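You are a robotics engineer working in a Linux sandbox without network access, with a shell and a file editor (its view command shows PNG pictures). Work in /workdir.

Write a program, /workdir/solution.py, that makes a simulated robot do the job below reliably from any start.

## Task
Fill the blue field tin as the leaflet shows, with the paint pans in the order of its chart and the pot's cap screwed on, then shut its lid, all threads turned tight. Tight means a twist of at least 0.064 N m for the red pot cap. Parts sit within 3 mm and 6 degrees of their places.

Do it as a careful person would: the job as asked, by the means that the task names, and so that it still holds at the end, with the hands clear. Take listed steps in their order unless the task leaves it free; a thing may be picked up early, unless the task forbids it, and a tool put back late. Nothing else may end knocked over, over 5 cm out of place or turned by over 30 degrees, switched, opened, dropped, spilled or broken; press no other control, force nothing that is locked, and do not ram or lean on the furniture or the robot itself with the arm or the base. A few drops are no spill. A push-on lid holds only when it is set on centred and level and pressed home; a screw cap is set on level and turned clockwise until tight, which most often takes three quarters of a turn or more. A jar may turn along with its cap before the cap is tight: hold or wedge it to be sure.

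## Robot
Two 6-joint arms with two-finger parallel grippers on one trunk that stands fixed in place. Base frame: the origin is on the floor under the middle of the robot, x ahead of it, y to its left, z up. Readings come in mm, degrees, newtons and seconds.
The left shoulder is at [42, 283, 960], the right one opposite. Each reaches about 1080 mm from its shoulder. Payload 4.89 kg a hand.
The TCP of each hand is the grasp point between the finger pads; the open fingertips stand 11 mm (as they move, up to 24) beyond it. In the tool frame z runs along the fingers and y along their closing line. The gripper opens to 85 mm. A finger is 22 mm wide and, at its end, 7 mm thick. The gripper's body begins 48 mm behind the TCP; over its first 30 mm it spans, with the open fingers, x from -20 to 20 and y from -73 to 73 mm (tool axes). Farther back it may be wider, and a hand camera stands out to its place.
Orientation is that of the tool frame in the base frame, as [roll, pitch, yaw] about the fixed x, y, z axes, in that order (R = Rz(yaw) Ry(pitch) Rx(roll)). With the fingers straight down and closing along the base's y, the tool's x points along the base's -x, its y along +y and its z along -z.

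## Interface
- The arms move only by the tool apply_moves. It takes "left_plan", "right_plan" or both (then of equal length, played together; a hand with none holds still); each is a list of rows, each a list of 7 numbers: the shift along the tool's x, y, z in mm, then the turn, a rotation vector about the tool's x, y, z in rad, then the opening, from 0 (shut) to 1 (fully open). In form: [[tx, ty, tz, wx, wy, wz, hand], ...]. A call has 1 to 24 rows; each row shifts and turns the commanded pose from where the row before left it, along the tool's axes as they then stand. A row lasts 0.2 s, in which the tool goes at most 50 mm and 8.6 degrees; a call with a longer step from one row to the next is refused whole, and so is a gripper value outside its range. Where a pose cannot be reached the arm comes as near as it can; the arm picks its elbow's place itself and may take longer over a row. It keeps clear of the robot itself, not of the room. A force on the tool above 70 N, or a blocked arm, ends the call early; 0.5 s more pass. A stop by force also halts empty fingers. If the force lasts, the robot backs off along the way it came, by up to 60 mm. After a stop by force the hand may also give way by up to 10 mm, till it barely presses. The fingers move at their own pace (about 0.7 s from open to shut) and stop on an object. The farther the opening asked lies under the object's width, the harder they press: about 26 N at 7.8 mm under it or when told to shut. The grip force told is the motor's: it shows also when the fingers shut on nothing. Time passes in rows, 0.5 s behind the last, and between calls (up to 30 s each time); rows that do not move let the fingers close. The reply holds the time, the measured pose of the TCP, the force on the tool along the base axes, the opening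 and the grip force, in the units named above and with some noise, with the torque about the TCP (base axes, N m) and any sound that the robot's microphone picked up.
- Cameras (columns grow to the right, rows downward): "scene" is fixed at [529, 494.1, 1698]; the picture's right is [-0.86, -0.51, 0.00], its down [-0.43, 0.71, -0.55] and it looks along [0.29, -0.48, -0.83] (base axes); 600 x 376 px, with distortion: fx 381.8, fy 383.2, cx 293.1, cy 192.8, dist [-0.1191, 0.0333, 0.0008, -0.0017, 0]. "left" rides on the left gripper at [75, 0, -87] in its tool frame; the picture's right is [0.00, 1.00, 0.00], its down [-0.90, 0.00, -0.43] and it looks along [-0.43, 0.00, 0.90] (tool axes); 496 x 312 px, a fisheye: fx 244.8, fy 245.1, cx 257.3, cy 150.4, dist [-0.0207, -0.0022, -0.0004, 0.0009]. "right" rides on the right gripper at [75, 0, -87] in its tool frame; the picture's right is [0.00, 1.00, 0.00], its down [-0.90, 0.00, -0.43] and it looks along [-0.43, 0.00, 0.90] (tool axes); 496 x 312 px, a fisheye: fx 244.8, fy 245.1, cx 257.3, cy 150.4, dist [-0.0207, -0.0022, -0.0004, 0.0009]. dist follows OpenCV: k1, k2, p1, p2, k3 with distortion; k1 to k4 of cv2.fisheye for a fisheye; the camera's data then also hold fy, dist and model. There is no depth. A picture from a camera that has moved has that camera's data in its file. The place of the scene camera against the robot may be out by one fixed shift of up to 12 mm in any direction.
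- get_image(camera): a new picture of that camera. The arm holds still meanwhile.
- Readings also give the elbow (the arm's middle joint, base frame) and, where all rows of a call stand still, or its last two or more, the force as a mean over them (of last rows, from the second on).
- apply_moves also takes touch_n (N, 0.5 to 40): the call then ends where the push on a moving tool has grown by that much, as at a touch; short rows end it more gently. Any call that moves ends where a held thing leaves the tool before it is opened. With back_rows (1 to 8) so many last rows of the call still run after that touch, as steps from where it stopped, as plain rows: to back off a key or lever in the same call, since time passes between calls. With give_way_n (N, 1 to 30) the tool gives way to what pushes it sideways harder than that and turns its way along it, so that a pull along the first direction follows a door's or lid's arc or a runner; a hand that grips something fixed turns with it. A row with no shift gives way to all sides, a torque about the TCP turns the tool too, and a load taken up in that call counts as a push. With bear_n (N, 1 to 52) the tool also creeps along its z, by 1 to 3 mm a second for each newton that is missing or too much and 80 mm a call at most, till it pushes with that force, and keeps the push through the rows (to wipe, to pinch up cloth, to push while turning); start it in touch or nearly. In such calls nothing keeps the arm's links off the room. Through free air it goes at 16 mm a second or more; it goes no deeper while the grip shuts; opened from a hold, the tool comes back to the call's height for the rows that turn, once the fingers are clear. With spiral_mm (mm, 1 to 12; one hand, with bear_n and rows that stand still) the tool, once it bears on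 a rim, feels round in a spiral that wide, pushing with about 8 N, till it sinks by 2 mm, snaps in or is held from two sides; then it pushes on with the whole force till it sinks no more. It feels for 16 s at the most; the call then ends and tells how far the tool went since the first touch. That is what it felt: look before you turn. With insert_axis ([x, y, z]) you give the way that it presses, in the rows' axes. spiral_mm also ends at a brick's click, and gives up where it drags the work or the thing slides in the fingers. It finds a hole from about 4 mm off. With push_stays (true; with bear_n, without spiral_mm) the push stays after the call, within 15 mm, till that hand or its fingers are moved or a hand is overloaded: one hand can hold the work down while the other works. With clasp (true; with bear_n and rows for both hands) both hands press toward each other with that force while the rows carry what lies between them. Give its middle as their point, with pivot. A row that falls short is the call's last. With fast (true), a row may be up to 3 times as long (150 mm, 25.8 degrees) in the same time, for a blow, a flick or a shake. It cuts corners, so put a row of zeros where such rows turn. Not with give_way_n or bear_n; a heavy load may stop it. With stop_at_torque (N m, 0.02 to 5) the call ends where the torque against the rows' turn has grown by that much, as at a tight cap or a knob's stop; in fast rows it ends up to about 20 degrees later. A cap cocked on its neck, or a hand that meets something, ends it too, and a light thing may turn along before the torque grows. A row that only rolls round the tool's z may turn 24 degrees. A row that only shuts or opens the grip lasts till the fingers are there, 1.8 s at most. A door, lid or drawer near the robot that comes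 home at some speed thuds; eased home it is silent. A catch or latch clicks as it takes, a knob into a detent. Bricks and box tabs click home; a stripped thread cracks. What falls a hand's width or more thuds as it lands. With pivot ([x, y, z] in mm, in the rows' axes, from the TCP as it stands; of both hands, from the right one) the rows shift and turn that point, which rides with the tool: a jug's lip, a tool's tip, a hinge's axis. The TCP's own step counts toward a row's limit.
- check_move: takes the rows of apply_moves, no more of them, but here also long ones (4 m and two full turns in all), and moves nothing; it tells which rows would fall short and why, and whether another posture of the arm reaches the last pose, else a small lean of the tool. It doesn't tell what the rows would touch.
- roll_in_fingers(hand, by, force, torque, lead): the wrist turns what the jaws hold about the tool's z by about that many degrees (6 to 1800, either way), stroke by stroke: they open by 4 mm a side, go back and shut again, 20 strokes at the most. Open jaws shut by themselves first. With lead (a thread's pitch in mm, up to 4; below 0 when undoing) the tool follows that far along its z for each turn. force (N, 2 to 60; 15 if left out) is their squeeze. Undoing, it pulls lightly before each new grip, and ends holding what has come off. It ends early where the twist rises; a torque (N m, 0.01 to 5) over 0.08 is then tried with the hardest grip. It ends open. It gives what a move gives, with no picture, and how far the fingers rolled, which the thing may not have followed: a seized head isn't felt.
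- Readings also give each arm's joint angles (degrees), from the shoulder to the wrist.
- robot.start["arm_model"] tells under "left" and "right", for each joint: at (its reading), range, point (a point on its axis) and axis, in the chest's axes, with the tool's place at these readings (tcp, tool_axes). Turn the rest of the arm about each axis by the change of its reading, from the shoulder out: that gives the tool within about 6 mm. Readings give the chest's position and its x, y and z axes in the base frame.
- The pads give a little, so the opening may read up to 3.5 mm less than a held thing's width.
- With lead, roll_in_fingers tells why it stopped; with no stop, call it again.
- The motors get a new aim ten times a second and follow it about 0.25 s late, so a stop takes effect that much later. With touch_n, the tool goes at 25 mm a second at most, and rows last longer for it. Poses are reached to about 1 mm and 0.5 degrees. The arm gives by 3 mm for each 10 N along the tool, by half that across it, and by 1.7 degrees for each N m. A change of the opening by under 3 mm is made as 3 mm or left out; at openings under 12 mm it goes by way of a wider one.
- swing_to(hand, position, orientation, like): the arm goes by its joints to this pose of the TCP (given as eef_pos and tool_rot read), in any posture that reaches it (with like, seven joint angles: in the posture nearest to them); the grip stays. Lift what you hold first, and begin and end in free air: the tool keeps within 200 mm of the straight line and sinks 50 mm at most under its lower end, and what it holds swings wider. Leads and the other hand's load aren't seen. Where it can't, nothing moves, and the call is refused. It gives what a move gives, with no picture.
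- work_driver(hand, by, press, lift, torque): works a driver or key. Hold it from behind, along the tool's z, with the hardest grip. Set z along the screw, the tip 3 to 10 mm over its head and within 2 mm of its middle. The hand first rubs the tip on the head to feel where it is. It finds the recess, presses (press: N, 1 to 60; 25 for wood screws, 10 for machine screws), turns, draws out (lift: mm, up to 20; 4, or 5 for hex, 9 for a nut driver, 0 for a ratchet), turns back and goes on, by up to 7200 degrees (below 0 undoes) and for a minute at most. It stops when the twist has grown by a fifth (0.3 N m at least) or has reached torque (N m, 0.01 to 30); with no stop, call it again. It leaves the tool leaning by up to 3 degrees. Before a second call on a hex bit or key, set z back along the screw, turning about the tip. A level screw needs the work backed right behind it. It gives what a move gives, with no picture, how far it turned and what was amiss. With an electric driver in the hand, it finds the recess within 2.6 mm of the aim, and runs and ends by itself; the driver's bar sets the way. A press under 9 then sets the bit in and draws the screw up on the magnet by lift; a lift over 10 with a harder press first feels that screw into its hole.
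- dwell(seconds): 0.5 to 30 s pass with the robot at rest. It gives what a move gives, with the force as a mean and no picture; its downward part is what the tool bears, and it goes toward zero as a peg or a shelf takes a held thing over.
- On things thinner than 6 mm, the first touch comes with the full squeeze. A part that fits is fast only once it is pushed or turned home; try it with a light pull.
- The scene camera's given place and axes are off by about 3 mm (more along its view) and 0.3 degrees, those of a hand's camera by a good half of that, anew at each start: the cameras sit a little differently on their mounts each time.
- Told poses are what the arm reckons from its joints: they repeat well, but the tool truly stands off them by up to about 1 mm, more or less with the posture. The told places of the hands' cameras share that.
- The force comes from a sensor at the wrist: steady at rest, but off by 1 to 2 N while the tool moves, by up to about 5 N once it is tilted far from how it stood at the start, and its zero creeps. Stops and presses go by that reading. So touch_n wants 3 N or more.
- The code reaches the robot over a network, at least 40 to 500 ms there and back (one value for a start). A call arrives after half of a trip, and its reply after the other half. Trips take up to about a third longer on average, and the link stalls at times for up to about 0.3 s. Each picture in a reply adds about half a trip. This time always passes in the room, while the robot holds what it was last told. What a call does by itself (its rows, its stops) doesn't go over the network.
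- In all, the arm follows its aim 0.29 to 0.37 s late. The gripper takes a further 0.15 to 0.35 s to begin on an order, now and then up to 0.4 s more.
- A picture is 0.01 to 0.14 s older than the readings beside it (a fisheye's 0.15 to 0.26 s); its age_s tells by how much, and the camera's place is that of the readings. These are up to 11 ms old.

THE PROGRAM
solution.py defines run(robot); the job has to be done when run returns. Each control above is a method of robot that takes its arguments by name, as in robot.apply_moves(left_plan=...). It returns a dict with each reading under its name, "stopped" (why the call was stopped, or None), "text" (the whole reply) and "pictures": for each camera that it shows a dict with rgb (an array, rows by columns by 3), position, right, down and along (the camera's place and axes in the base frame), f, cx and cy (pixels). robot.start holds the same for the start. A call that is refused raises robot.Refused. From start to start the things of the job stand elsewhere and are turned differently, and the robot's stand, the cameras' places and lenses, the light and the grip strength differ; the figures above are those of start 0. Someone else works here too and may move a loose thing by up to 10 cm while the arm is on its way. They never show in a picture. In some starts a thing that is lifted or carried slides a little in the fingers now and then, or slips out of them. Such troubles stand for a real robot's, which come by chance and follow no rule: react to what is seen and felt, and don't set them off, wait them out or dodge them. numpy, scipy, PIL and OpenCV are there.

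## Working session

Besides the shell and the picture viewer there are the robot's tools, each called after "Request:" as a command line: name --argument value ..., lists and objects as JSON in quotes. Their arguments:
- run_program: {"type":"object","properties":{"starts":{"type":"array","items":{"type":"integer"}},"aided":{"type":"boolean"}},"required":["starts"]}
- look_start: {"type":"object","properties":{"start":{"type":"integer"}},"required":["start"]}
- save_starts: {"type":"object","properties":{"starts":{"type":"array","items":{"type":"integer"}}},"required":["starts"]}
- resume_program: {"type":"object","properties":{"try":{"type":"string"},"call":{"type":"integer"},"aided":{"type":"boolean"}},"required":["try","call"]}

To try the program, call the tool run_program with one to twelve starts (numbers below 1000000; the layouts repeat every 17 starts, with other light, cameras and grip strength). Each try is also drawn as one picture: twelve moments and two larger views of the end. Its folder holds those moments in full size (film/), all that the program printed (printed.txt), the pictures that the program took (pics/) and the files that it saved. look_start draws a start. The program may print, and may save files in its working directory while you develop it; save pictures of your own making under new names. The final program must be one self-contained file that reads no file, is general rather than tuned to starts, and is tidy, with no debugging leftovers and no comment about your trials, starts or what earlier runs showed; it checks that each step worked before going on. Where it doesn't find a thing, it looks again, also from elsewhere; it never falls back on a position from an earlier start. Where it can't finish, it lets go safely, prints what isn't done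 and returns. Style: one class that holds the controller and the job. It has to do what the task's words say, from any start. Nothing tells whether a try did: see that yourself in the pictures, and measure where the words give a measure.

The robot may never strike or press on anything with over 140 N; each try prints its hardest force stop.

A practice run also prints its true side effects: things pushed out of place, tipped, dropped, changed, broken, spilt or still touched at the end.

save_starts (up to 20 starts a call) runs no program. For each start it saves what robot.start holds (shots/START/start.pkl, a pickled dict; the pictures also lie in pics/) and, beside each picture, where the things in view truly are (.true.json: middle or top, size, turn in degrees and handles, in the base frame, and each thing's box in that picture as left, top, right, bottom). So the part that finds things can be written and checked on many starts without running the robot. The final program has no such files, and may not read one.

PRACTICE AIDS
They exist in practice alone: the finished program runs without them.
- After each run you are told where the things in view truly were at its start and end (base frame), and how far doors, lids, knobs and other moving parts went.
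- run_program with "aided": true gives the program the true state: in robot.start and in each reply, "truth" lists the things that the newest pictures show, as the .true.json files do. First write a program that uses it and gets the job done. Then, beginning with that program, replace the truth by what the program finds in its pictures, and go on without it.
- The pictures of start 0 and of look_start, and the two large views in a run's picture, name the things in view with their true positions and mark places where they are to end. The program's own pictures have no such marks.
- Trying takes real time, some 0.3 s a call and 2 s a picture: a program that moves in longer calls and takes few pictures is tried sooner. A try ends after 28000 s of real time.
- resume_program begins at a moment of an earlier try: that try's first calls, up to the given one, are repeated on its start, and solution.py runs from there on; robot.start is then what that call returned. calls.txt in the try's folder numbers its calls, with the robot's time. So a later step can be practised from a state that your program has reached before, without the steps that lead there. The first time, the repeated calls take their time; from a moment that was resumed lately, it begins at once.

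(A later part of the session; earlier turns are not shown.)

View /workdir/pics/r147.png

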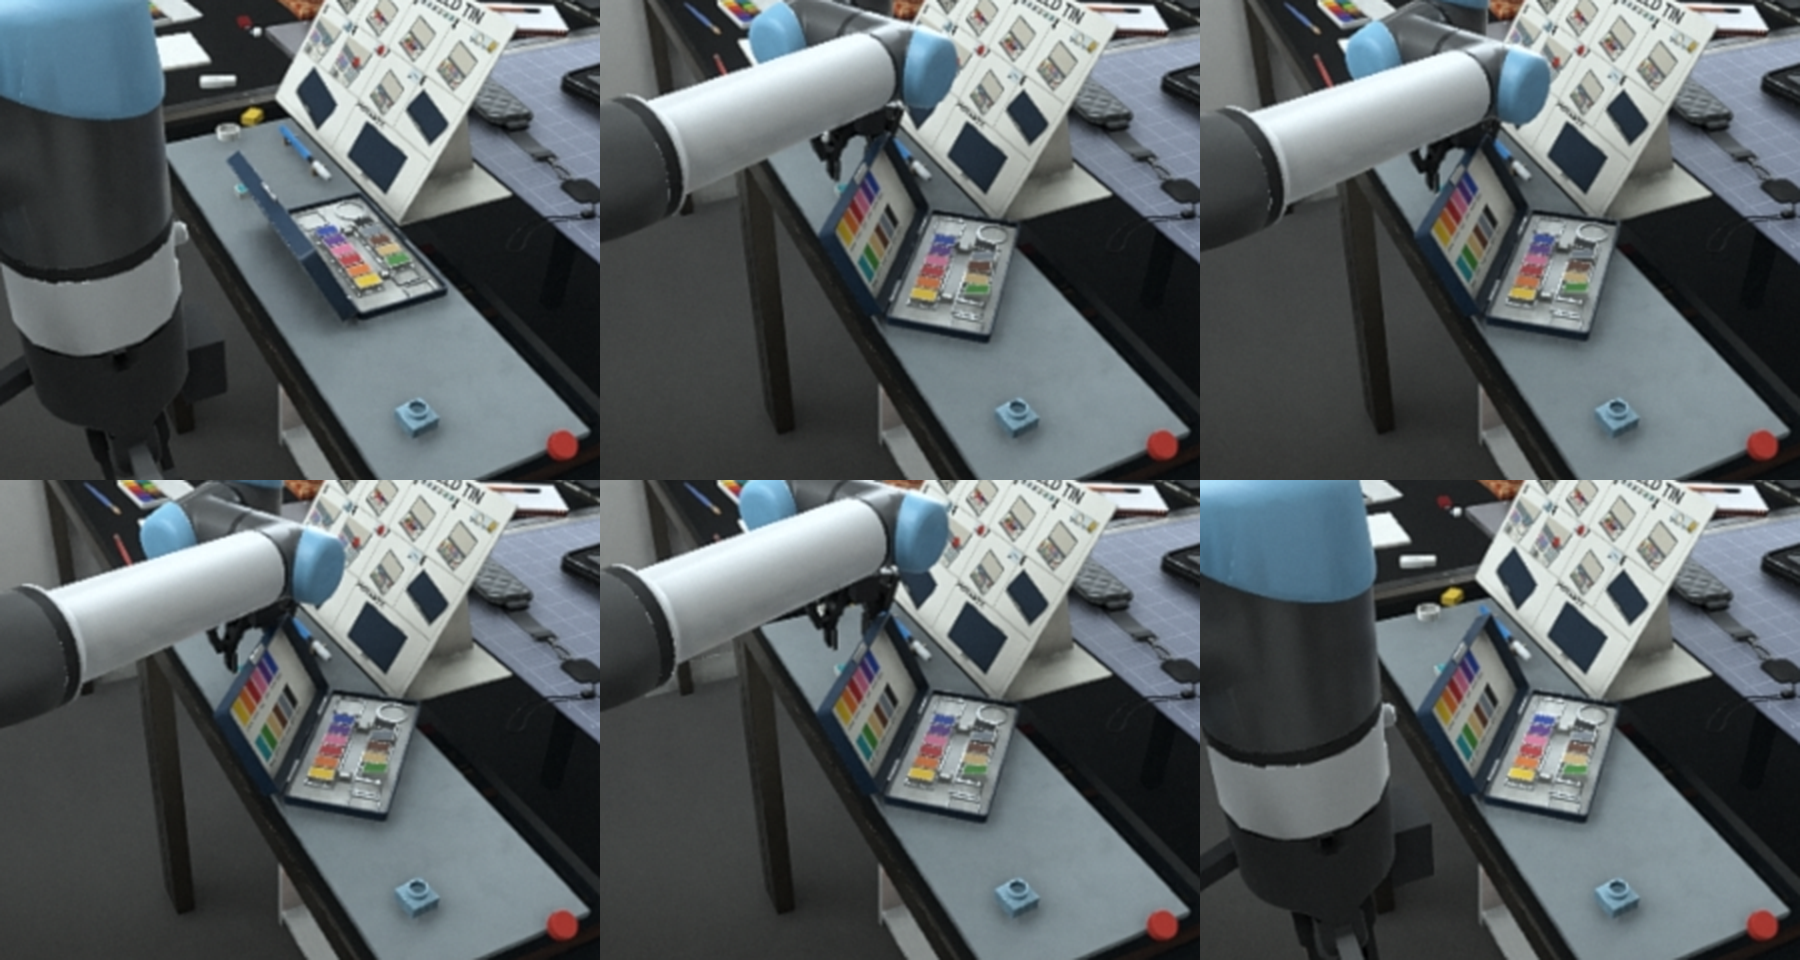

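```bash
cd /workdir; cat my/o12.py; cat my/o3.py; sed -n 594,602p runs/035_start147/calls.txt | cut -c1-600; ls runs/035_start147 runs/035_start147/film
```

```text
import sys; sys.path.insert(0,'my')
from o3 import *
L=pickle.load(open('runs/034_start147/log.pkl','rb'))
j=state('runs/034_start147/state/494.pkl'); a=j.arms['right']
t=j.part_for(j.slots[6]); t.pose=[T for k,T,h in L[153]['things'] if k=='pan' and T[2,3]<767][0]; j.tin=L[153]['tin']
target=L[153]['tool']; start=j.waiting_pose(a); body=gripper_boxes(44)
path=j.route(a,start,target,body,j.obstacles()); print([p[:3,3].round() for p in path])
lid=moved_boxes(j.tin,lid_boxes(lid_pose(118)))
for p,q in zip([start]+path,path):
    for T in j.between(a,p,q,40,8):
        B=j.hand_boxes(a,T,body); g=[gap(b[None],lid) for b in B]; print(T[:3,3].round(),np.r_[lean_and_yaw(T)].round(),round(min(g)),int(np.argmin(g)), round(812-np.linalg.norm(np.cross(j.wrist(a,T).joint[:3,3]-a.shoulder,j.wrist(a,T).joint[:3,1]))))
print('---- back')
plan=j.plan(a,t,j.goals(j.slots[6]),False); T=t.pose@plan.turned@plan.grip; print(plan.cost,T[:3,3],np.r_[lean_and_yaw(T)])
def cl(T,body=body):
    B=j.hand_boxes(a,T,body); g=[gap(b[None],lid) for b in B]; return round(min(g),1),int(np.argmin(g))
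print([ (d,cl(backed_off(T,d))) for d in (0,6,12,20,30,45)])
touch=shifted(T,[.3,-1.6,13.4]); print(cl(touch)); start=shifted(backed_off(touch,20),20*Z); print(cl(start))
for body in (gripper_boxes(44),):
  path=j.route(a,start,j.waiting_pose(a),body,j.obstacles()); print([p[:3,3].round() for p in path])
  for p,q in zip([start]+path,path):
    for T in j.between(a,p,q,40,8): print(T[:3,3].round(),np.r_[lean_and_yaw(T)].round(),cl(T,body))
print('--- left'); a=j.arms['left']; body=gripper_boxes(85); start=j.waiting_pose(a)
path=j.route(a,start,L[154]['tool'],body,j.obstacles()); print([p[:3,3].round() for p in path])
for p,q in zip([start]+path,path):
    for T in j.between(a,p,q,40,8): print(T[:3,3].round(),np.r_[lean_and_yaw(T)].round(),cl(T,body))
import sys; sys.path.insert(0,'my')
from off import *
def state(path):
    j=Packer.__new__(Packer); vars(j).update(pickle.load(open(path,'rb'))); j.note=lambda *a:None; return j
def chain(j,slot):
    t=j.part_for(slot)
    for k in range(4):
        t0=time.time()
        try: p=j.choose_plan(t,slot)
        except Setback as e: print(slot.name,'FAIL',e,'%.0fs'%(time.time()-t0)); return
        print(slot.name,t.pose[:3,3].round(),p.arm.name,p.direct,'cost %.1f'%p.cost,'lean %.0f %.0f'%(lean_of(t.pose@p.turned@p.grip),lean_of(p.goal@p.grip)),p.goal[:3,3].round(),round(yaw_of(p.goal)),'%.1fs'%(time.time()-t0))
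        if p.direct: slot.thing=t; t.pose=p.goal; return
        R=turn(Z,yaw_of(p.goal)); t.pose=pose([*p.goal[:2,3],j.mat.pose[2,3]+half_height(t.kind,R)],R); t.flat=True
if __name__=='__main__':
    j=state('runs/027_start62/state/250.pkl')
    for s in j.slots[6:]: chain(j,s)
    j=state('runs/027_start63/state/297.pkl')
    for s in j.slots[10:12]: chain(j,s)
runs/035_start147:
calls.txt
film
film.png
log.pkl
notes.txt
pics
printed.txt
solution.py

runs/035_start147/film:
00_0s.png
01_46s.png
02_106s.png
03_166s.png
04_238s.png
05_369s.png
06_581s.png
07_1050s.png
08_1229s.png
09_1450s.png
10_1506s.png
11_1516s.png
```

```bash
cd /workdir; cat src/head.py; sed -n 1,330p src/core.py
```

```text
"""Fills the watercolour field tin as its leaflet shows, screws the pot's cap on and shuts the lid.

Things are measured by fitting edge models to the pictures of the hand cameras. Lengths are in mm, angles in degrees,
and poses are 4 x 4 matrices in the base frame. The tin's frame lies under its middle, with x toward the hinge.
"""
import itertools
from types import SimpleNamespace

import cv2
import numpy as np
from scipy import ndimage
from scipy.optimize import linear_sum_assignment
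from scipy.spatial.transform import Rotation

X, Y, Z = np.eye(3)


def turn(axis, degrees):
    return Rotation.from_rotvec(np.radians(degrees) * np.asarray(axis, float)).as_matrix()


def pose(position=(0, 0, 0), rotation=np.eye(3)):
    T = np.eye(4)
    T[:3, :3], T[:3, 3] = rotation, position
    return T


def inverse(T):
    return pose(-T[:3, 3] @ T[:3, :3], T[:3, :3].T)


def apply(T, points):
    return np.asarray(points, float) @ T[:3, :3].T + T[:3, 3]


def shifted(T, shift):
    return pose(T[:3, 3] + shift, T[:3, :3])


def unit(v):
    return v / (np.linalg.norm(v, axis=-1, keepdims=True) + 1e-12)


def twist(d):
    """The pose made of a shift (mm) and a rotation vector (degrees)."""
    return pose(d[:3], turn(d[3:], 1))


def untwist(T):
    return np.r_[T[:3, 3], Rotation.from_matrix(T[:3, :3]).as_rotvec(degrees=True)]


def yaw_of(T):
    return np.degrees(np.arctan2(T[1, 0] - T[0, 1], T[0, 0] + T[1, 1]))


def tilt_of(T):
    return np.degrees(np.arccos(np.clip(T[2, 2], -1, 1)))


def unrolled(T):
    """The pose turned about its x axis till its y axis is level."""
    across = unit(np.cross(Z, T[:3, 0]))
    return pose(T[:3, 3], np.c_[T[:3, 0], across, np.cross(T[:3, 0], across)])


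def rectangle(a, b, x=0, y=0):
    return np.array([[a, b], [-a, b], [-a, -b], [a, -b]], float) + [x, y]


def circle(r):
    t = np.radians(np.arange(0, 360, 10))
    return r * np.c_[np.cos(t), np.sin(t)]


def edge_rows(point, tangent, outward, face, other_face, colour):
    columns = [point, tangent, outward, face, other_face, colour]
    return np.hstack([np.broadcast_to(c, (len(point), np.shape(c)[-1])) for c in columns])


def loop(polygon, z, step, margin):
    points, tangents = [], []
    for a, b in zip(polygon, np.roll(polygon, -1, 0)):
        length = np.linalg.norm(b - a)
        n = max(1, int((length - 2 * margin) / step))
        for k in range(n):
            points.append([*((a + b) / 2 + unit(b - a) * step * (k - (n - 1) / 2)), z])
            tangents.append([*unit(b - a), 0])
    return np.array(points), np.array(tangents), np.cross(tangents, Z)


def patch(polygon, z, colour, step=2.0, margin=1.0):
    return edge_rows(*loop(polygon, z, step, margin), Z, 0 * Z, colour)


def solid(polygon, z0, z1, colour, step=2.0, margin=1.0):
    rows = []
    for z, face in ((z0, -Z), (z1, Z)):
        point, tangent, out = loop(polygon, z, step, margin)
        rows.append(edge_rows(point, tangent, out + face, face, out, colour))
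    sides = np.cross(unit(np.c_[np.roll(polygon, -1, 0) - polygon, np.zeros(len(polygon))]), Z)
    before = np.roll(sides, 1, 0)
    for z in np.arange(z0 + margin + step / 2, z1 - margin, step):
        rows.append(edge_rows(np.c_[polygon, np.full(len(polygon), z)], Z, sides + before, sides, before, colour))
    return np.vstack(rows)


def hollow(polygon, z0, z1, colour, step=2.0, margin=1.0):
    point, tangent, out = loop(polygon, z0, step, margin)
    return np.vstack([edge_rows(point, tangent, out, -out, 0 * Z, colour),
                      edge_rows(point + (z1 - z0) * Z, tangent, out, out, 0 * Z, colour)])


def placed(T, edges):
    moved = edges.copy()
    moved[:, :15] = (edges[:, :15].reshape(-1, 3) @ T[:3, :3].T).reshape(-1, 15)
    moved[:, :3] += T[:3, 3]
    return moved


WHITE = np.array([0, 0, 0, 1.0])
BRIGHT = np.array([1, 1, 1, 0]) / 3
YELLOW = np.array([0.5, 0.5, -1, 0])
RED = np.array([1, -0.5, -0.5, 0])
BLUE = np.array([-1, 0, 1.0, 0])


def project(view, points):
    c = apply(inverse(view.camera), points)
    r = np.hypot(c[..., 0], c[..., 1]) + 1e-9
    t = np.arctan2(r, c[..., 2])
    bent = t * (1 + np.polyval([*view.dist[::-1], 0], t * t))
    return c[..., :2] * (bent / r)[..., None] * view.focal + view.centre


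def sample(image, pixels):
    pixels = np.asarray(pixels, np.float32)
    return cv2.remap(image, pixels[..., 0], pixels[..., 1], cv2.INTER_LINEAR)


def hidden(points, eye, boxes, margin=1.0):
    """Tells for each point whether one of the boxes lies between it and the eye."""
    boxes = np.reshape(boxes, (-1, 15))
    axes, half = boxes[:, 3:12].reshape(-1, 3, 3), boxes[:, 12:] + margin
    start = np.einsum("bij,bj->bi", axes, eye - boxes[:, :3])
    way = ((points - eye) @ axes.reshape(-1, 3).T).reshape(*points.shape[:-1], len(boxes), 3) + 1e-9
    middle, span = -start / way, half / np.abs(way)
    return ((middle - span).max(-1) < np.minimum((middle + span).min(-1), 1)).any(-1)


def in_sight(view, points, blocks=()):
    pixels = project(view, points)
    return (sample(view.mask, np.atleast_3d(pixels.T).T).reshape(points.shape[:-1]) > 0.99) & ~hidden(
        points, view.camera[:3, 3], blocks)


def match(view, edges, reach, blocks=()):
    """Looks across each visible edge point for the expected colour step, about `reach` pixels to each side."""
    point, tangent, outward, face, other = (edges[:, k:k + 3] for k in range(0, 15, 3))
    sight = view.camera[:3, 3] - point
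    seen = (((face * sight).sum(1) > 0) != ((other * sight).sum(1) > 0)) & in_sight(view, point, blocks)
    if not seen.any():
        return np.zeros((0, 3)), np.zeros((0, 3)), np.zeros(0), np.zeros(0)
    point, sight = point[seen], sight[seen]
    normal = unit(np.cross(tangent[seen], sight))
    normal *= np.sign((normal * outward[seen]).sum(1))[:, None]
    pixel = np.linalg.norm(sight, axis=1) / view.focal[0]
    n = int(np.ceil(4 * reach)) + 2
    steps = np.arange(-n, n + 1) / 2
    ends = project(view, np.stack([point, point + normal * pixel[:, None]], 1))
    line = ends[:, :1] + steps[:, None] * (ends[:, 1:] - ends[:, :1])
    profile = (sample(view.image, line) * edges[seen, None, 15:]).sum(2)
    fall = profile[:, :-2] - profile[:, 2:]
    inner = fall[:, 1:-1]
    peak = (inner > fall[:, :-2]) & (inner >= fall[:, 2:])
    rating = np.sqrt(np.maximum(inner, 0)) * peak * np.exp(-0.5 * (steps[2:-2] / reach) ** 2)
    k = rating.argmax(1)
    a, b, c = (fall[np.arange(len(k)), k + j] for j in range(3))
    offset = steps[2:-2][k] + 0.25 * np.clip((a - c) / np.minimum(a - 2 * b + c, -1e-6), -1, 1)
    trust = np.clip((b - 2.5) / 6, 0, 1) * (rating.max(1) > 0)
    return point, normal / pixel[:, None], offset, trust


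def fit(edges, start, views, spread, reaches=(4, 3, 2, 1.5, 1, 1), blocks=(), axes=None):
    """Fits an edge model to pictures. `spread` tells how far each of the six coordinates may stray from `start`,
    along the given axes (the base's if none). The support is the share of the edges that is truly there."""
    frame = pose(start[:3, 3], np.eye(3) if axes is None else axes)
    T, local, stiff = frame, inverse(frame) @ start, 1 / np.square(spread)
    for reach in reaches:
        model = placed(T @ local, edges)
        point, normal, offset, trust = map(np.concatenate, zip(*(match(v, model, reach, blocks) for v in views)))
        if len(point) < 12:
            return SimpleNamespace(pose=start, support=0.0, evidence=-np.inf)
        point, normal = (point - T[:3, 3]) @ frame[:3, :3], normal @ frame[:3, :3]
        J = np.c_[normal, np.radians(np.cross(point, normal))]
        away = inverse(frame) @ T
        d = robust_step(J, offset, trust, reach, stiff, untwist(away))
        T = frame @ pose(away[:3, 3] + d[:3], turn(d[3:], 1) @ away[:3, :3])
    good = trust * np.exp(-0.5 * ((offset - J @ d) / 0.8) ** 2)
    return SimpleNamespace(pose=T @ local, support=good.mean(), evidence=(good - 0.45).sum())


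def box(x0, x1, y0, y1, z0, z1, T=np.eye(4)):
    low, high = np.array([x0, y0, z0], float), np.array([x1, y1, z1], float)
    return np.r_[apply(T, (low + high) / 2), T[:3, :3].T.ravel(), np.abs(high - low) / 2]


def moved_boxes(T, boxes):
    boxes = np.array(boxes, float).reshape(-1, 15)
    boxes[:, :12] = (boxes[:, :12].reshape(-1, 3) @ T[:3, :3].T).reshape(-1, 12)
    boxes[:, :3] += T[:3, 3]
    return boxes


def fingertip(width):
    return np.sqrt(57.15 ** 2 - ((width - 10) / 2) ** 2) - 32.7


def gripper_boxes(width):
    a, t = width / 2, fingertip(width)
    boxes = []
    for s in (1, -1):
        boxes += [box(-11, 11, s * a, s * (a + 7.3), t - 37.5, t),
                  box(-8, 8, s * (a + 7), s * (a + 13.5), t - 37.5, t - 6),
                  box(-15, 15, s * a, s * (a + 24), t - 56, t - 33),
                  box(-15, 15, s * a, s * (a + 34), t - 60, t - 41)]
    return np.array(boxes + [box(-20, 20, -a - 40, a + 40, -60, t - 55), box(-20, 20, -73, 73, -85, -55),
                             box(-38, 38, -38, 38, -150, -70), box(-57, -30, -18, 18, -122, -82),
                             box(30, 99, -20, 20, -120, -78), box(-48, 48, -48, 48, -300, -140)])


def masked(view, boxes, mask, grow=2):
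    mask = mask.copy()
    signs = np.array([s for s in itertools.product((-1, 0, 1), repeat=3)])
    for b in boxes:
        outline = project(view, b[:3] + (signs * b[12:]) @ b[3:12].reshape(3, 3))
        hull = cv2.convexHull(np.round(outline).astype(np.int32))
        cv2.fillConvexPoly(mask, hull, 0)
        cv2.polylines(mask, [hull], True, 0, 2 * grow + 1)
    return mask


def camera_pose(picture):
    axes = np.array([picture["right"], picture["down"], picture["along"]]).T
    return pose(picture["position"], Rotation.from_matrix(axes).as_matrix())


def make_view(picture, tool, mount, width, error):
    """A picture with what is needed to measure in it. `error` is how far the camera sits off its told mount."""
    rgb = np.asarray(picture["rgb"])
    smooth = cv2.GaussianBlur(rgb.astype(np.float32), (0, 0), 0.6)
    view = SimpleNamespace(
        image=np.dstack([smooth, smooth.min(2)]), tool=tool, mount=mount, camera=tool @ error @ mount,
        dist=np.array(picture["dist"]), focal=np.array([picture["f"], picture["fy"]]),
        centre=np.array([picture["cx"], picture["cy"]]))
    rows, columns = np.indices(rgb.shape[:2])
    usable = (np.hypot(columns - view.centre[0], rows - view.centre[1]) < view.focal[0]).astype(np.float32)
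    usable[rows > view.centre[1] + 0.54 * view.focal[1]] = 0
    usable[:3] = usable[-3:] = usable[:, :3] = usable[:, -3:] = 0
    view.mask = masked(view, moved_boxes(tool, gripper_boxes(width)[:8]), usable)
    return view


def gap(A, B):
    """A lower bound of the distance between two sets of boxes; below 0 where they overlap."""
    d = B[None, :, :3] - A[:, None, :3]
    Ra, Rb = A[:, 3:12].reshape(-1, 3, 3), B[:, 3:12].reshape(-1, 3, 3)
    C = np.abs(np.einsum("aik,bjk->abij", Ra, Rb))
    along_a = np.abs(np.einsum("aik,abk->abi", Ra, d)) - A[:, None, 12:] - np.einsum("abij,bj->abi", C, B[:, 12:])
    along_b = np.abs(np.einsum("bjk,abk->abj", Rb, d)) - B[None, :, 12:] - np.einsum("abij,ai->abj", C, A[:, 12:])
    return np.maximum(along_a.max(2), along_b.max(2)).min(initial=np.inf)


DOWN = np.diag([-1.0, 1.0, -1.0])


def downward(position, yaw=0.0):
    return pose(position, turn(Z, yaw) @ DOWN)


def lean_and_yaw(T):
    z = T[:3, 2]
    lean = unit(np.cross(-Z, z)) * np.degrees(np.arccos(np.clip(-z[2], -1, 1)))
    return lean, yaw_of(turn(lean, -1) @ T[:3, :3] @ DOWN)


FLOOR, CELL_TOP, WALL_TOP = 4.0, 8.0, 13.5
HINGE = np.array([62.5, 0, 14.0])
LID_OPEN, LID_LOW, LID_TOP, LID_JAWS = 118.0, 22.0, 35.5, 48.0


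def lid_pose(degrees):
    return pose(HINGE, turn(Y, degrees))


SWATCHES = [(x, 12.25 + 22.6 * (2.5 - k), 19.75) for x in (-93.9, -39.6) for k in range(6)]


def tin_edges():
    outside = solid(rectangle(61.3, 116.2), 0.8, WALL_TOP, -WHITE, 5, 8)
    chart = np.vstack([patch(rectangle(16.1, 9.5, x, y), z, -WHITE, 9, 1) for x, y, z in SWATCHES])
    chart[:, 9:12] *= -1
    return np.vstack([hollow(rectangle(58.4, 113.5), FLOOR, WALL_TOP, WHITE, 5, 8), outside[outside[:, 0] < 60],
                      placed(lid_pose(LID_OPEN), chart)])


TIN_EDGES = tin_edges()


def grid(T, xs, ys, z):
    x, y = np.meshgrid(xs, ys, indexing="ij")
    return apply(T, np.stack([x, y, np.full(x.shape, z)], -1))


def seen_at(view, points, blocks=()):
    """The picture's colours at a grid of points, and which of the points are in sight."""
    return sample(view.image, project(view, points)), in_sight(view, points, blocks)


def find_tin(view, height):
    eye = view.camera[:3, 3]
    xs, ys = eye[0] + np.arange(-350, 350, 2.0), eye[1] + np.arange(-450, 450, 2.0)
    image, valid = seen_at(view, grid(np.eye(4), xs, ys, height))
    white = ndimage.gaussian_filter(image[..., 3], 1) * valid
    best = SimpleNamespace(pose=None, support=0.0, evidence=0.0)
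    for level in np.percentile(white[valid], 98) * np.array([0.5, 0.6, 0.7, 0.8, 0.9]):
        labels, _ = ndimage.label(ndimage.binary_opening(white > level))
        for k in np.flatnonzero(np.bincount(labels.ravel())[1:] > 1500) + 1:
            (i, j), (a, b), angle = cv2.minAreaRect(np.argwhere(labels == k).astype(np.float32))
            if a > b:
                a, b, angle = b, a, angle + 90
            scale = 113 / b
            if not (0.7 < scale < 1.4 and 45 < a * scale < 70):
                continue
            middle = eye + scale * (np.array([xs[0] + 2 * i, ys[0] + 2 * j, height]) - eye)
```

```bash
cd /workdir; python my/o12.py | head -40; tail -14 runs/035_start147/calls.txt | cut -c1-400; python - <<'E'
from PIL import Image
im=Image.open('/workdir/runs/035_start147/pics/598_scene.png').convert('RGB')
im.crop((200,40,380,220)).resize((1080,1080),Image.BICUBIC).save('/workdir/pics/r147b.png')
E
```

```text
[array([ 880., -460., 1008.]), array([788., 143., 892.]), array([787., 155., 823.])]
[ 507. -456. 1008.] [ 0. -0.  0.  0.] 257 9 374
[ 544. -456. 1008.] [ 0. -0.  0.  0.] 255 9 344
[ 582. -457. 1008.] [ 0. -0.  0.  0.] 255 9 313
[ 619. -457. 1008.] [ 0. -0.  0.  0.] 255 9 282
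[ 656. -458. 1008.] [ 0. -0.  0.  0.] 255 9 249
[ 693. -458. 1008.] [ 0. -0.  0.  0.] 255 9 216
[ 731. -458. 1008.] [ 0. -0.  0.  0.] 255 9 183
[ 768. -459. 1008.] [ 0. -0.  0.  0.] 255 9 149
[ 805. -459. 1008.] [ 0. -0.  0.  0.] 255 9 115
[ 842. -460. 1008.] [ 0. -0.  0.  0.] 256 9 80
[ 880. -460. 1008.] [ 0. -0.  0.  0.] 256 9 45
[ 874. -423. 1000.] [ 1.  0. -0. -5.] 217 9 54
[ 868. -385.  993.] [  1.   0.  -0. -11.] 178 9 61
[ 862. -347.  986.] [  2.   0.  -0. -16.] 151 8 67
[ 857. -309.  979.] [  2.   0.  -0. -22.] 139 8 72
[ 851. -272.  972.] [  3.   0.  -0. -27.] 130 0 75
[ 845. -234.  964.] [  4.   0.  -0. -33.] 113 6 76
[ 839. -196.  957.] [  4.   0.  -0. -38.] 87 4 76
[ 834. -159.  950.] [  5.   0.  -0. -44.] 73 4 74
[ 828. -121.  943.] [  5.   0.  -0. -49.] 63 4 71
[822. -83. 935.] [  6.   0.  -0. -55.] 54 5 66
[817. -46. 928.] [  7.   0.  -0. -60.] 44 5 60
[811.  -8. 921.] [  7.   0.  -0. -66.] 34 5 52
[805.  30. 914.] [  8.   1.  -0. -71.] 25 5 43
[799.  68. 907.] [  8.   1.  -0. -77.] 16 5 32
[794. 105. 899.] [  9.   1.  -0. -82.] 8 5 20
[788. 143. 892.] [ 10.   1.  -0. -88.] 20 9 6
[787. 149. 858.] [ 10.   1.  -0. -88.] 20 10 10
[787. 155. 823.] [ 10.   1.  -0. -88.] 3 10 11
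---- back
12.396487737520935 [785.7 162.4 787.7] [ 10.    0.4  -0.  -87.8]
[(0, (np.float64(2.8), 10)), (6, (np.float64(2.8), 10)), (12, (np.float64(2.8), 10)), (20, (np.float64(2.8), 10)), (30, (np.float64(2.8), 10)), (45, (np.float64(6.1), 10))]
(np.float64(3.5), 10)
(np.float64(10.3), 10)
[array([787., 145., 910.]), array([ 880., -460., 1008.]), array([ 470., -455., 1008.])]
[786. 151. 875.] [ 10.   0.  -0. -88.] (np.float64(25.0), 8)
[787. 145. 910.] [ 10.   0.  -0. -88.] (np.float64(25.0), 8)
[792. 107. 916.] [  9.   0.  -0. -82.] (np.float64(14.5), 5)
[798.  70. 922.] [  9.   0.  -0. -77.] (np.float64(22.5), 5)
539 1480.1 s get_image
540 1492.8 s apply_moves
541 1493.1 s get_image
542 1501.6 s apply_moves
543 1501.8 s get_image
544 1503.0 s apply_moves
545 1503.2 s get_image
546 1504.7 s apply_moves
547 1506.0 s apply_moves
548 1506.2 s get_image
549 1509.1 s apply_moves
550 1509.3 s get_image
551 1515.2 s apply_moves
552 1515.4 s get_image
```

View /workdir/pics/r147b.png

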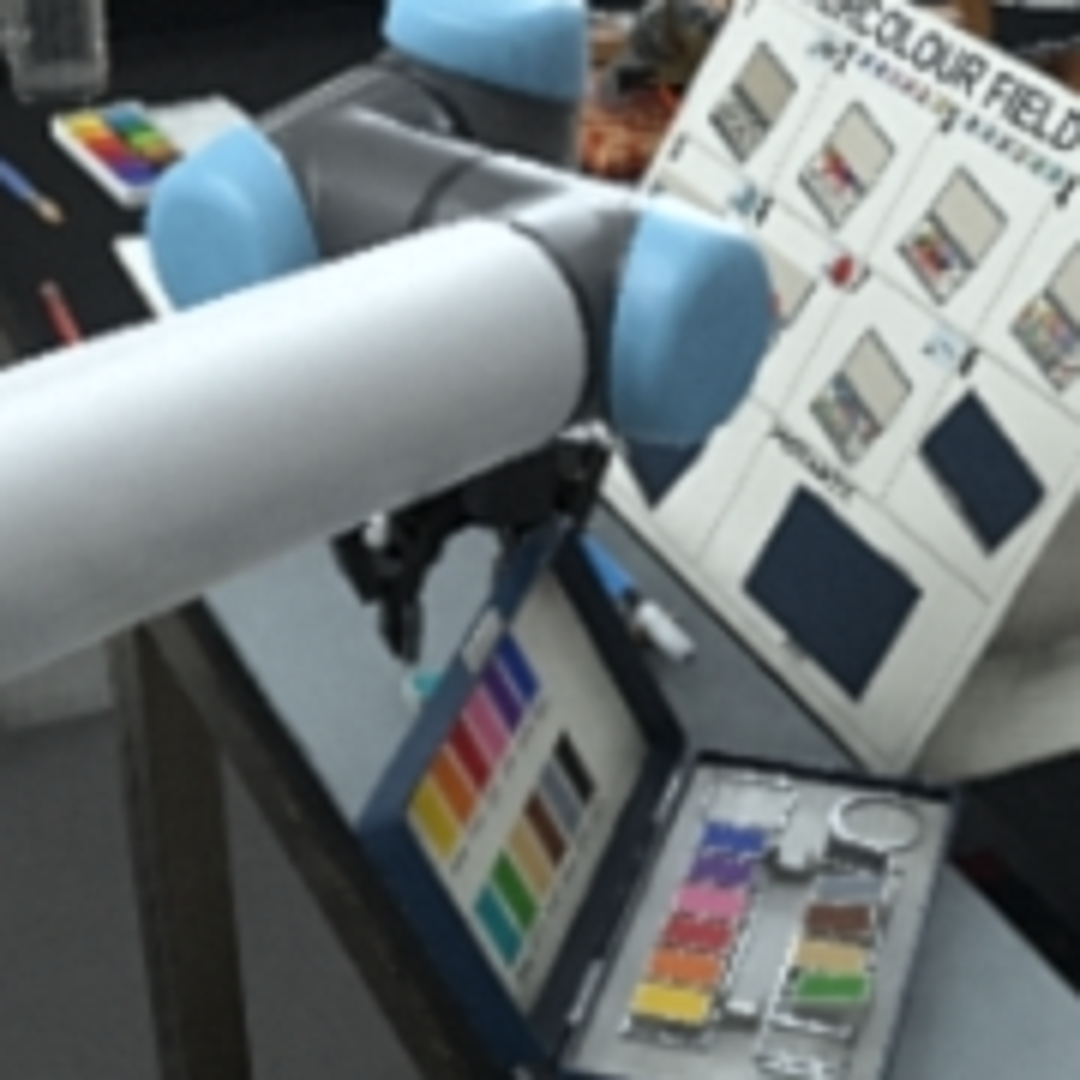

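```bash
cd /workdir; sed -n 330,707p src/core.py
```

```text
            middle = eye + scale * (np.array([xs[0] + 2 * i, ys[0] + 2 * j, height]) - eye)
            for yaw in (angle, angle + 180):
                found = fit(TIN_EDGES, pose(middle - FLOOR * Z, turn(Z, yaw)), [view], [20, 20, 30, 0.01, 0.01, 10],
                            (5, 4, 3, 2, 1.5, 1, 1))
                best = max(best, found, key=lambda f: f.evidence)
    return best


def calibrate(views, tin, height_known):
    """Finds the tin's pose and how the hand camera truly sits, from several views by that camera."""
    x = np.zeros(10)
    stiff = 1 / np.square([9, 9, 0.01 if height_known else 9, 3, 2, 2, 3 if height_known else 0.01, 0.2, 0.2, 0.2])
    for reach in (5, 4, 3, 2, 1.5, 1, 1, None):
        T, error = shifted(tin, x[:3]) @ pose(rotation=turn(Z, x[3])), twist(x[4:])
        for view in views:
            view.camera = view.tool @ error @ view.mount
        if reach is None:
            return T, error, float(np.mean(trust * np.exp(-0.5 * (offset / 0.7) ** 2)))
        found = []
        for view in views:
            point, normal, offset, trust = match(view, placed(T, TIN_EDGES), reach)
            in_tool = normal @ view.tool[:3, :3]
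            found.append((np.c_[normal, np.radians(np.cross(point - T[:3, 3], normal)[:, 2]), -in_tool,
                                -np.radians(np.cross(apply(inverse(view.tool), point), in_tool))], offset, trust))
        J, offset, trust = (np.concatenate(c) for c in zip(*found))
        x = x + robust_step(J, offset, trust, reach, stiff, x)


def robust_step(J, offset, trust, reach, stiff, away):
    d = np.zeros(len(stiff))
    for scale in (2 * reach, reach, 0.6 * reach):
        w = trust / (1 + ((offset - J @ d) / scale) ** 2) ** 2 / reach ** 2
        d = np.linalg.solve((J.T * w) @ J + np.diag(stiff), J.T @ (w * offset) - stiff * away)
    return d


def lid_boxes(T):
    return [box(-124, -1, -116.5, 116.5, 19.5, 22.5, T), box(-124, -1, 113, 116.5, 0, 22.5, T),
            box(-124, -1, -116.5, -113, 0, 22.5, T), box(-127, -120, -116.5, 116.5, -4, 22.5, T),
            box(-4.5, 1.5, -116.5, 116.5, -1.5, 22.5, T)]


def brush_edges():
    along_x = pose([0, 0, 5.5], turn(Y, 90))
    rows = []
    for z0, z1, colour in ((-20, 80, BLUE), (-76, -40, WHITE)):
        barrel = solid(circle(5.5), z0, z1, colour, 5, 0)
        rows.append(barrel[barrel[:, 5] > 0.5])
    for z, way, colour in ((85, 1, BLUE), (-20, -1, BLUE), (-40, 1, WHITE)):
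        point, tangent, out = loop(circle(5.5), z, 2, 0)
        rows.append(edge_rows(point, tangent, way * Z, out, 0 * Z, colour))
    return placed(along_x, np.vstack(rows))


def sponge_top():
    """The rim of the sponge's top: against what lies behind it or, where a side shows, against that side's shade."""
    point, tangent, out = loop(rectangle(16.1, 11.2), 6.8, 2, 2)
    steep = out - 0.15 * Z
    return np.vstack([edge_rows(point, tangent, out, -steep, 0 * Z, YELLOW),
                      edge_rows(point, tangent, out, steep, 0 * Z, BRIGHT)])


ON_SIDE, ON_END, UPSIDE_DOWN = turn(X, 90), turn(Y, 90), turn(X, 180)
UPRIGHT, TOPPLED = [np.eye(3)], [ON_SIDE, ON_SIDE.T]


def make_kind(size, turns, attitudes, reach_down, press, *edges, seated=None, leeway=(2.6, 5)):
    """A kind of part. Its frame lies in its middle, with x along its length. `turns` is how often it looks the same in
    one turn about z (0 if round), `attitudes` are the ways it can lie other than upright, `reach_down` is how far
    below its middle the fingertips go and `press` is the push that takes it into its place. There it is measured by
    the edges `seated` and may seem off by `leeway` (mm, degrees)."""
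    half = np.array(size) / 2
    edges = placed(pose(-half[2] * Z), np.vstack(edges))
    return SimpleNamespace(size=2 * half, turns=turns, attitudes=attitudes, reach_down=reach_down, press=press,
                           edges=edges, seated=edges if seated is None else seated, leeway=leeway,
                           box=box(*np.c_[-half, half].ravel()),
                           alike=[pose(rotation=turn(Z, a)) for a in range(0, 360, 360 // (turns or 24))])


PAINT_EDGES = patch(rectangle(13.75, 8.25), 12.5, -WHITE)
KINDS = {
    "pan": make_kind((30, 19, 13), 2, (ON_SIDE, ON_END, UPSIDE_DOWN), 0.3, 15,
                     PAINT_EDGES, solid(rectangle(15.1, 9.6), 0.8, 13, WHITE)),
    "sponge": make_kind((32, 22, 16), 2, (ON_SIDE, ON_END), 1.5, 3,
                        solid(rectangle(16, 11), 1.6, 14.4, YELLOW, 2, 2), seated=sponge_top(), leeway=(1.3, 2.4)),
    "dish": make_kind((36, 36, 14), 0, (), 0.8, 12,
                      solid(circle(18.1), 0.8, 14, WHITE), patch(circle(15.3), 14, -WHITE)),
    "pot": make_kind((32, 32, 24), 4, (ON_SIDE,), 5.5, 15,
                     solid(rectangle(16.1, 16.1), 0.6, 15.6, BLUE, 2, 2), patch(circle(8.75), 24, -BRIGHT)),
    "cap": make_kind((28, 28, 12), 0, (ON_SIDE,), 2.0, 10, solid(circle(14), 0.3, 11.7, RED)),
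    "brush": make_kind((170, 11, 11), 1, (), 2.5, 10, brush_edges()),
}
MAT_THICKNESS, LEAFLET_WIDTH = 8.0, 440.0


def boxes_of(things):
    return np.reshape([moved_boxes(t.pose, KINDS[t.kind].box) for t in things], (-1, 15))


def half_height(kind, rotation):
    half, up = KINDS[kind].size / 2, np.abs(rotation[2])
    return half @ up if KINDS[kind].turns else half[2] * up[2] + half[0] * np.hypot(*up[:2])


def mat_colour(view, mat, blocks):
    """The mat's colour in a view, which serves as that view's grey card; None if too little of it shows."""
    xs, ys = (np.arange(6 - h, h - 6, 6.0) for h in mat.half)
    points = grid(mat.pose, xs, ys, 0)
    image, valid = seen_at(view, points, blocks)
    valid &= np.linalg.norm(points - view.camera[:3, 3], axis=2) < 1.5 * (view.camera[2, 3] - mat.pose[2, 3])
    return np.percentile(image[valid], 60, axis=0)[:3] if valid.sum() > 40 else None


def tint(ratio):
    return np.linalg.norm(ratio - ratio.mean(-1, keepdims=True), axis=-1)


def find_mat(views, tin, blocks):
    """The middle of the mat's top and its half sizes."""
    xs, ys = np.arange(-250, 350, 2.0), np.arange(-600, 600, 2.0)
    points = grid(tin, xs, ys, 0)
    votes = np.zeros(points.shape[:2])
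    for view in views:
        image, valid = seen_at(view, points, blocks)
        ratio = cv2.blur(image[..., :3], (3, 3)) / view.mat
        like = (tint(ratio) < 0.09) & (np.abs(ratio.mean(2) - 1) < 0.33)
        votes += valid * (like - 0.5) / np.square(points - view.camera[:3, 3]).sum(2) ** 2
    labels, _ = ndimage.label(ndimage.binary_opening(votes > 0, np.ones((9, 9))))
    beside = np.unique(labels[np.abs(xs) < 50][:, np.abs(ys) < 200])
    cells = 2 * np.argwhere(np.isin(labels, beside[beside > 0])) + [xs[0], ys[0]]
    boxes = []
    for angle in np.arange(-15, 15, 0.5):
        low, high = np.percentile(cells @ turn(Z, angle)[:2, :2], [1, 99], axis=0)
        boxes.append((np.prod(high - low), angle, (low + high) / 2, (high - low) / 2))
    _, angle, middle, half = min(boxes, key=lambda b: b[0])
    rough = tin @ pose(rotation=turn(Z, angle)) @ pose([*middle, 0])
    rim, limits = patch(rectangle(*(half + [3, 6])), 0, BRIGHT, 6, 10), []
    for way in (X, Y, -X, -Y):
        side = placed(rough, rim[rim[:, 6:9] @ way > 0.9])
        found = [match(view, side, 8, blocks) for view in views]
        point, normal, offset, trust = map(np.concatenate, zip(*found))
        places = (apply(inverse(rough), point) @ way + offset / (normal @ rough[:3, :3] @ way))[trust > 0.9]
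        limits.append(np.median(places) if len(places) > 8 else np.abs(way[:2]) @ half)
    ahead, behind = np.reshape(limits, (2, 2))
    return area_at(rough, *(ahead - behind) / 2, *(ahead + behind) / 2)


def area_at(T, x, y, half_x, half_y):
    return SimpleNamespace(pose=T @ pose([x, y, 0]), half=np.array([half_x, half_y]))


def over_edge(area, points):
    """How far points lie outside an area, such as the mat (below 0 inside)."""
    return (np.abs(apply(inverse(area.pose), points)[..., :2]) - area.half).max(-1)


def on_level(view, points, z):
    """Where the lines of sight through the points meet the height z."""
    eye = view.camera[:3, 3]
    return eye + (points - eye) * ((z - eye[2]) / (points[..., 2] - eye[2]))[..., None]


def stand_out(view, mat, points, blocks):
    """Maps of the places where something stands out from the mat or from the dark table."""
    image, valid = seen_at(view, points, blocks)
    ratio = image[..., :3] / view.mat
    light, outside = ratio.mean(2), over_edge(mat, on_level(view, points, mat.pose[2, 3]))
    coloured = (tint(ratio) > 0.13) & (ratio.max(2) > 0.55)
    bare = valid & (outside < -4) & ~coloured & (np.abs(light - 1.05) < 0.2)
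    ground = (cv2.GaussianBlur(light * bare, (0, 0), 20) + 1e-3) / (cv2.GaussianBlur(1.0 * bare, (0, 0), 20) + 1e-3)
    ridge = cv2.morphologyEx(light, cv2.MORPH_TOPHAT, np.ones((7, 7)))
    painted = coloured | ((outside < -4) & (light < 0.5))
    bright = painted | (light > 1.1 * ground) | ((ridge > 0.1) & (light > 0.9))
    for found in (bright | ((outside > 4) & (light > 0.6)), bright, painted):
        found = ndimage.binary_fill_holes(ndimage.binary_closing(found & valid, np.ones((3, 3))))
        yield ndimage.binary_opening(found, np.ones((5, 5)))


def spot_of(view, points):
    """The middle, direction and size of a level patch of points."""
    middle, (a, b), angle = cv2.minAreaRect(points[:, :2].astype(np.float32))
    return SimpleNamespace(view=view, point=np.array([*middle, points[0, 2]]), yaw=angle + 90 * (a < b),
                           length=max(a, b), width=min(a, b))


def spots(view, mat, area, blocks):
    """The patches in an area that may be parts."""
    points = grid(area.pose, *(np.arange(-h, h, 1.25) for h in area.half), 6)
    for found in stand_out(view, mat, points, blocks):
        labels, count = ndimage.label(found)
        for k in range(1, count + 1):
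            yield spot_of(view, points[labels == k])


def guesses(kind, spot, mat):
    """Poses in which a part could be lying at a spot: flat, toppled, or slanting over the mat's edge."""
    local = apply(inverse(mat.pose), spot.point)[:2]
    axis = np.argmax(np.abs(local) - mat.half)
    outside, outward = over_edge(mat, spot.point), mat.pose[:3, axis] * np.sign(local[axis])
    levels = [0] if outside < 4 else [0, -MAT_THICKNESS] if outside < 10 else [-MAT_THICKNESS]
    upright = [turn(Z, spot.yaw + a) for a in range(0, 360 // (KINDS[kind].turns or 8), 45)]
    toppled = [turn(Z, spot.yaw + a) @ R for R in KINDS[kind].attitudes for a in range(0, 360, 90)]
    lying = list(itertools.product(upright + toppled, levels))
    if -10 < outside < 28:
        lying += [(turn(np.cross(Z, outward), a) @ R, -MAT_THICKNESS) for R in upright for a in (18, 36)]
    for R, level in lying:
        yield pose(on_level(spot.view, spot.point, mat.pose[2, 3] + level + half_height(kind, R)), R)


def brush_guesses(spot, mat):
    for yaw, back, level in itertools.product((0, 180), (0, 22, 32), (11.5, 5.5, -2.5)):
        R = turn(Z, spot.yaw + yaw)
        yield pose(on_level(spot.view, spot.point, mat.pose[2, 3] + level) - back * R[:, 0], R)


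def new_spot(before, after):
    """The patch in which the tin's contents differ most between two records from the same places, or None."""
    xs, ys = np.arange(-66, 67, 1.0), np.arange(-120, 121, 1.0)
    points, changes = grid(after.tin, xs, ys, 16), []
    for old, new in zip(before.views, after.views):
        (a, was_seen), (b, is_seen) = seen_at(old, grid(before.tin, xs, ys, 16)), seen_at(new, points)
        change, valid = (b - a)[..., :3] / np.median(a), was_seen & is_seen
        change -= (a[..., :3] / np.median(a)) * (np.median((b / (a + 1))[valid, :3], axis=0) - 1)
        changes.append(np.where(valid, ndimage.median_filter(np.abs(change).max(2), 7), np.inf))
    change = np.nan_to_num(np.min(changes, axis=0), posinf=0)
    labels, count = ndimage.label(ndimage.binary_closing(change > max(0.1, 0.3 * change.max()), np.ones((9, 9))))
    weights = ndimage.sum(change, labels, np.arange(count + 1))[1:]
    return spot_of(after.views[0], points[labels == weights.argmax() + 1]) if count and weights.max() > 12 else None


def fallen_guesses(kind, spot):
    """Poses in which a part could be lying at a spot in the tin, where it may lean on anything."""
    if kind == "brush":
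        return [pose(spot.point, turn(Z, spot.yaw + yaw)) @ pose([along, 0, up])
                for yaw in (0, 180) for along in range(-40, 41, 8) for up in (0, 6)]
    turns = [turn(Z, yaw) @ turn(axis, tilt) for yaw in range(0, 360, 30) for axis in (X, Y)
             for tilt in range(0, 181, 30) if axis is X or tilt % 180 and KINDS[kind].turns == 2]
    return [pose(spot.point + shift, R) for R in turns for shift in itertools.product((-6, 0, 6), repeat=3)]


def colour_at(view, points, normal, blocks=()):
    """The colour of a small flat area relative to the mat's, and a weight for how well the view shows it."""
    sight = view.camera[:3, 3] - points.mean((0, 1))
    image, valid = seen_at(view, points, blocks)
    if view.mat is None or valid.mean() < 0.6:
        return np.zeros(3), 0.0
    weight = max(0, unit(sight) @ normal - 0.3) * (150 / np.linalg.norm(sight)) ** 2
    return np.median(image[valid][:, :3], axis=0) / view.mat, weight


def face_colour(T, z, facing, views, blocks=()):
    """The colour round the point z on the z axis of T, or None where no view shows it."""
    points = grid(T, np.linspace(-6, 6, 5), np.linspace(-4, 4, 5), z)
    colours, weights = zip(*(colour_at(view, points, facing * T[:3, 2], blocks) for view in views))
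    return np.average(colours, axis=0, weights=weights) if sum(weights) > 0.03 else None


def paint_of(T, views, blocks):
    """The colour of a pan's paint; None where it is turned away from the light or not in view."""
    return face_colour(T, 6, 1, views, blocks) if tilt_of(T) < 48 else None


def colour_gap(paint, swatch):
    """How unlike a pan's paint is to a swatch of the chart; paint shines a little."""
    if paint is None:
        return 2.5
    swatch = swatch + 0.09
    return np.hypot(np.linalg.norm(unit(paint) - unit(swatch)) / 0.07, np.log(paint.sum() / swatch.sum()) / 0.2)


def recognise(kind, starts, views, blocks, freedom=1):
    """The best fit of a kind of part from among several rough poses; `freedom` loosens their height and tilt."""
    edges = KINDS[kind].edges

    def rated(found):
        tilt = tilt_of(found.pose)
        if tilt > 60:
            found.evidence -= tilt / 18
            base = face_colour(found.pose, -6, -1, views, blocks) if kind == "pan" else None
            if base is not None and (tint(base) > 0.15 or base.mean() < (1.07 if tilt > 140 else 0.8)):
                found.evidence -= 40
        return found

    rough = [rated(fit(edges, T, views, [4, 4, freedom, 3 * freedom, 3 * freedom, 12], (4, 2.5, 1.5), blocks))
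             for T in starts]
    rough.sort(key=lambda f: f.evidence)
    found = max((rated(fit(edges, f.pose, views, [3, 3, 2, 5, 5, 8], (2, 1.5, 1, 1), blocks)) for f in rough[-3:]),
                key=lambda f: f.evidence)
    found.kind, found.paint = kind, paint_of(found.pose, views, blocks)
    return found


def rests(kind, T, mat):
    """The ways in which a part at about this pose can be lying: each a pose, and whether that is flat."""
    R, outside = T[:3, :3], over_edge(mat, T[:3, 3])
    up = np.argmax(np.abs(R[2]))
    up = R[:, up] * np.sign(R[2, up])
    slant = np.degrees(np.arccos(min(1, up[2])))
    level = turn(unit(np.cross(up, Z)), slant) @ R
    corners = np.array(list(itertools.product((-0.5, 0.5), repeat=3))) * KINDS[kind].size
    overlap = -over_edge(mat, apply(T, corners)).min()
    for rotation, ground, possible in ((level, 0, slant < 25 and outside < 5),
                                       (level, -MAT_THICKNESS, slant < 25 and outside > 5 and overlap < 8),
                                       (R, -MAT_THICKNESS, slant > 5 and outside > -3 and overlap > -2)):
        if possible:
            yield pose([*T[:2, 3], mat.pose[2, 3] + ground + half_height(kind, rotation)], rotation), rotation is level


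def leaflet_boxes(views, mat, blocks):
    """Boxes for the leaflet, whose white foot shows on the slope behind the mat where the lid does not hide it."""
    slope = mat.pose @ pose([mat.half[0] + 16, 0, -MAT_THICKNESS], turn(Y, -52))
    ys = np.arange(-600, 600, 10.0)
    points = grid(slope, np.arange(4, 20, 3.0), ys, 0)
    white = np.zeros(len(ys), bool)
    for view in views:
        image, valid = seen_at(view, points, blocks)
        white |= (valid & (image[..., 3] > view.mat.mean())).mean(0) > 0.7
    ys = ys[ndimage.binary_opening(white, np.ones(5))]
    if not len(ys):
        return []
    outer = ys[np.abs(ys).argmax()]
    return [box(-5, 320, outer + 20 * np.sign(outer), outer - LEAFLET_WIDTH * np.sign(outer), -60, 5, slope)]


def tin_boxes(lid):
    walls = [box(58.4 * s, 61.3 * s, -116.2, 116.2, 0, WALL_TOP) for s in (1, -1)]
    walls += [box(-61.3, 61.3, 113.5 * s, 116.2 * s, 0, WALL_TOP) for s in (1, -1)]
    cradles = [box(-9.5, 9.5, y - 2.5, y + 2.5, 0, 23.5) for y in (61.9, -38.3)]
    return np.array([box(-59, 59, -114, 114, 0, CELL_TOP), *walls, *cradles, *lid_boxes(lid_pose(lid))])


POT_PLACE = (29, -87.3)
THREAD = 4.0


def make_slots():
    """The places in the tin, in the leaflet's order."""
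    def slot(name, kind, x, y, bottom=FLOOR, yaw=0):
        return SimpleNamespace(name=name, kind=kind, thing=None, swatch=None,
                               pose=pose([x, y, bottom + KINDS[kind].size[2] / 2], turn(Z, yaw)))

    pans = [slot(f"paint pan {k + 1}", "pan", 27.05 if k < 6 else -27.05, 12.15 + 22.62 * (2.5 - k % 6))
            for k in range(12)]
    return pans + [slot("sponge", "sponge", -30, 98.7), slot("dish", "dish", -29.6, -87.3),
                   slot("pot", "pot", *POT_PLACE), slot("cap", "cap", *POT_PLACE, 24.5),
                   slot("brush", "brush", 0, 12, 14.8, 90)]


def grasps(kind, crosswise):
    """Ways to hold a part: a cost, the tool's pose in the part's frame and the width between the fingers."""
    k = KINDS[kind]
    axes = [1] if kind == "brush" else [0, 1] if crosswise and k.turns == 2 else [0]
    shifts = (0, 4, -4, 8, -8, 10, -10) if k.turns else (0,)
    for axis, flip, lean, shift, depth in itertools.product(
            axes, (0, 180) if kind == "brush" else (0,), range(-180, 180, 10), shifts, (0, -2, 2)):
        width = k.size[axis]
        tips = pose(-k.reach_down * Z, turn(Z, 90 - 90 * axis + flip) @ turn(Y, lean) @ DOWN)
        yield 0.3 * abs(shift) + abs(depth), tips @ pose([shift, 0, depth - fingertip(width)]), width


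def lean_of(T):
    return np.degrees(np.arccos(np.clip(-T[2, 2], -1, 1)))


def backed_off(T, distance):
    return shifted(T, -distance * T[:3, 2])


def lid_hold(degrees, drawn, side, facing):
    """The hand's pose in the tin's frame with one side of the lid between the jaws. With `drawn` at 1 the upper
    finger lies against the lid, at 0 the lower one; near the end the lid slides off the lower finger's tip."""
    lid, depth = lid_pose(degrees), np.interp(degrees, (4, 11, 22), (2, 10, 18))
    along = turn(X, -55 * side) @ -Z
    upper = unit(np.cross(along, lid[:3, 0])) * side
    closing = -upper * side * facing
    edge = apply(lid, [-105, 116.5 * side, 22.5 * drawn])
    return pose(edge + upper * LID_JAWS * (0.5 - drawn) - along * (fingertip(LID_JAWS) - depth),
                np.c_[np.cross(closing, along), closing, along])
```

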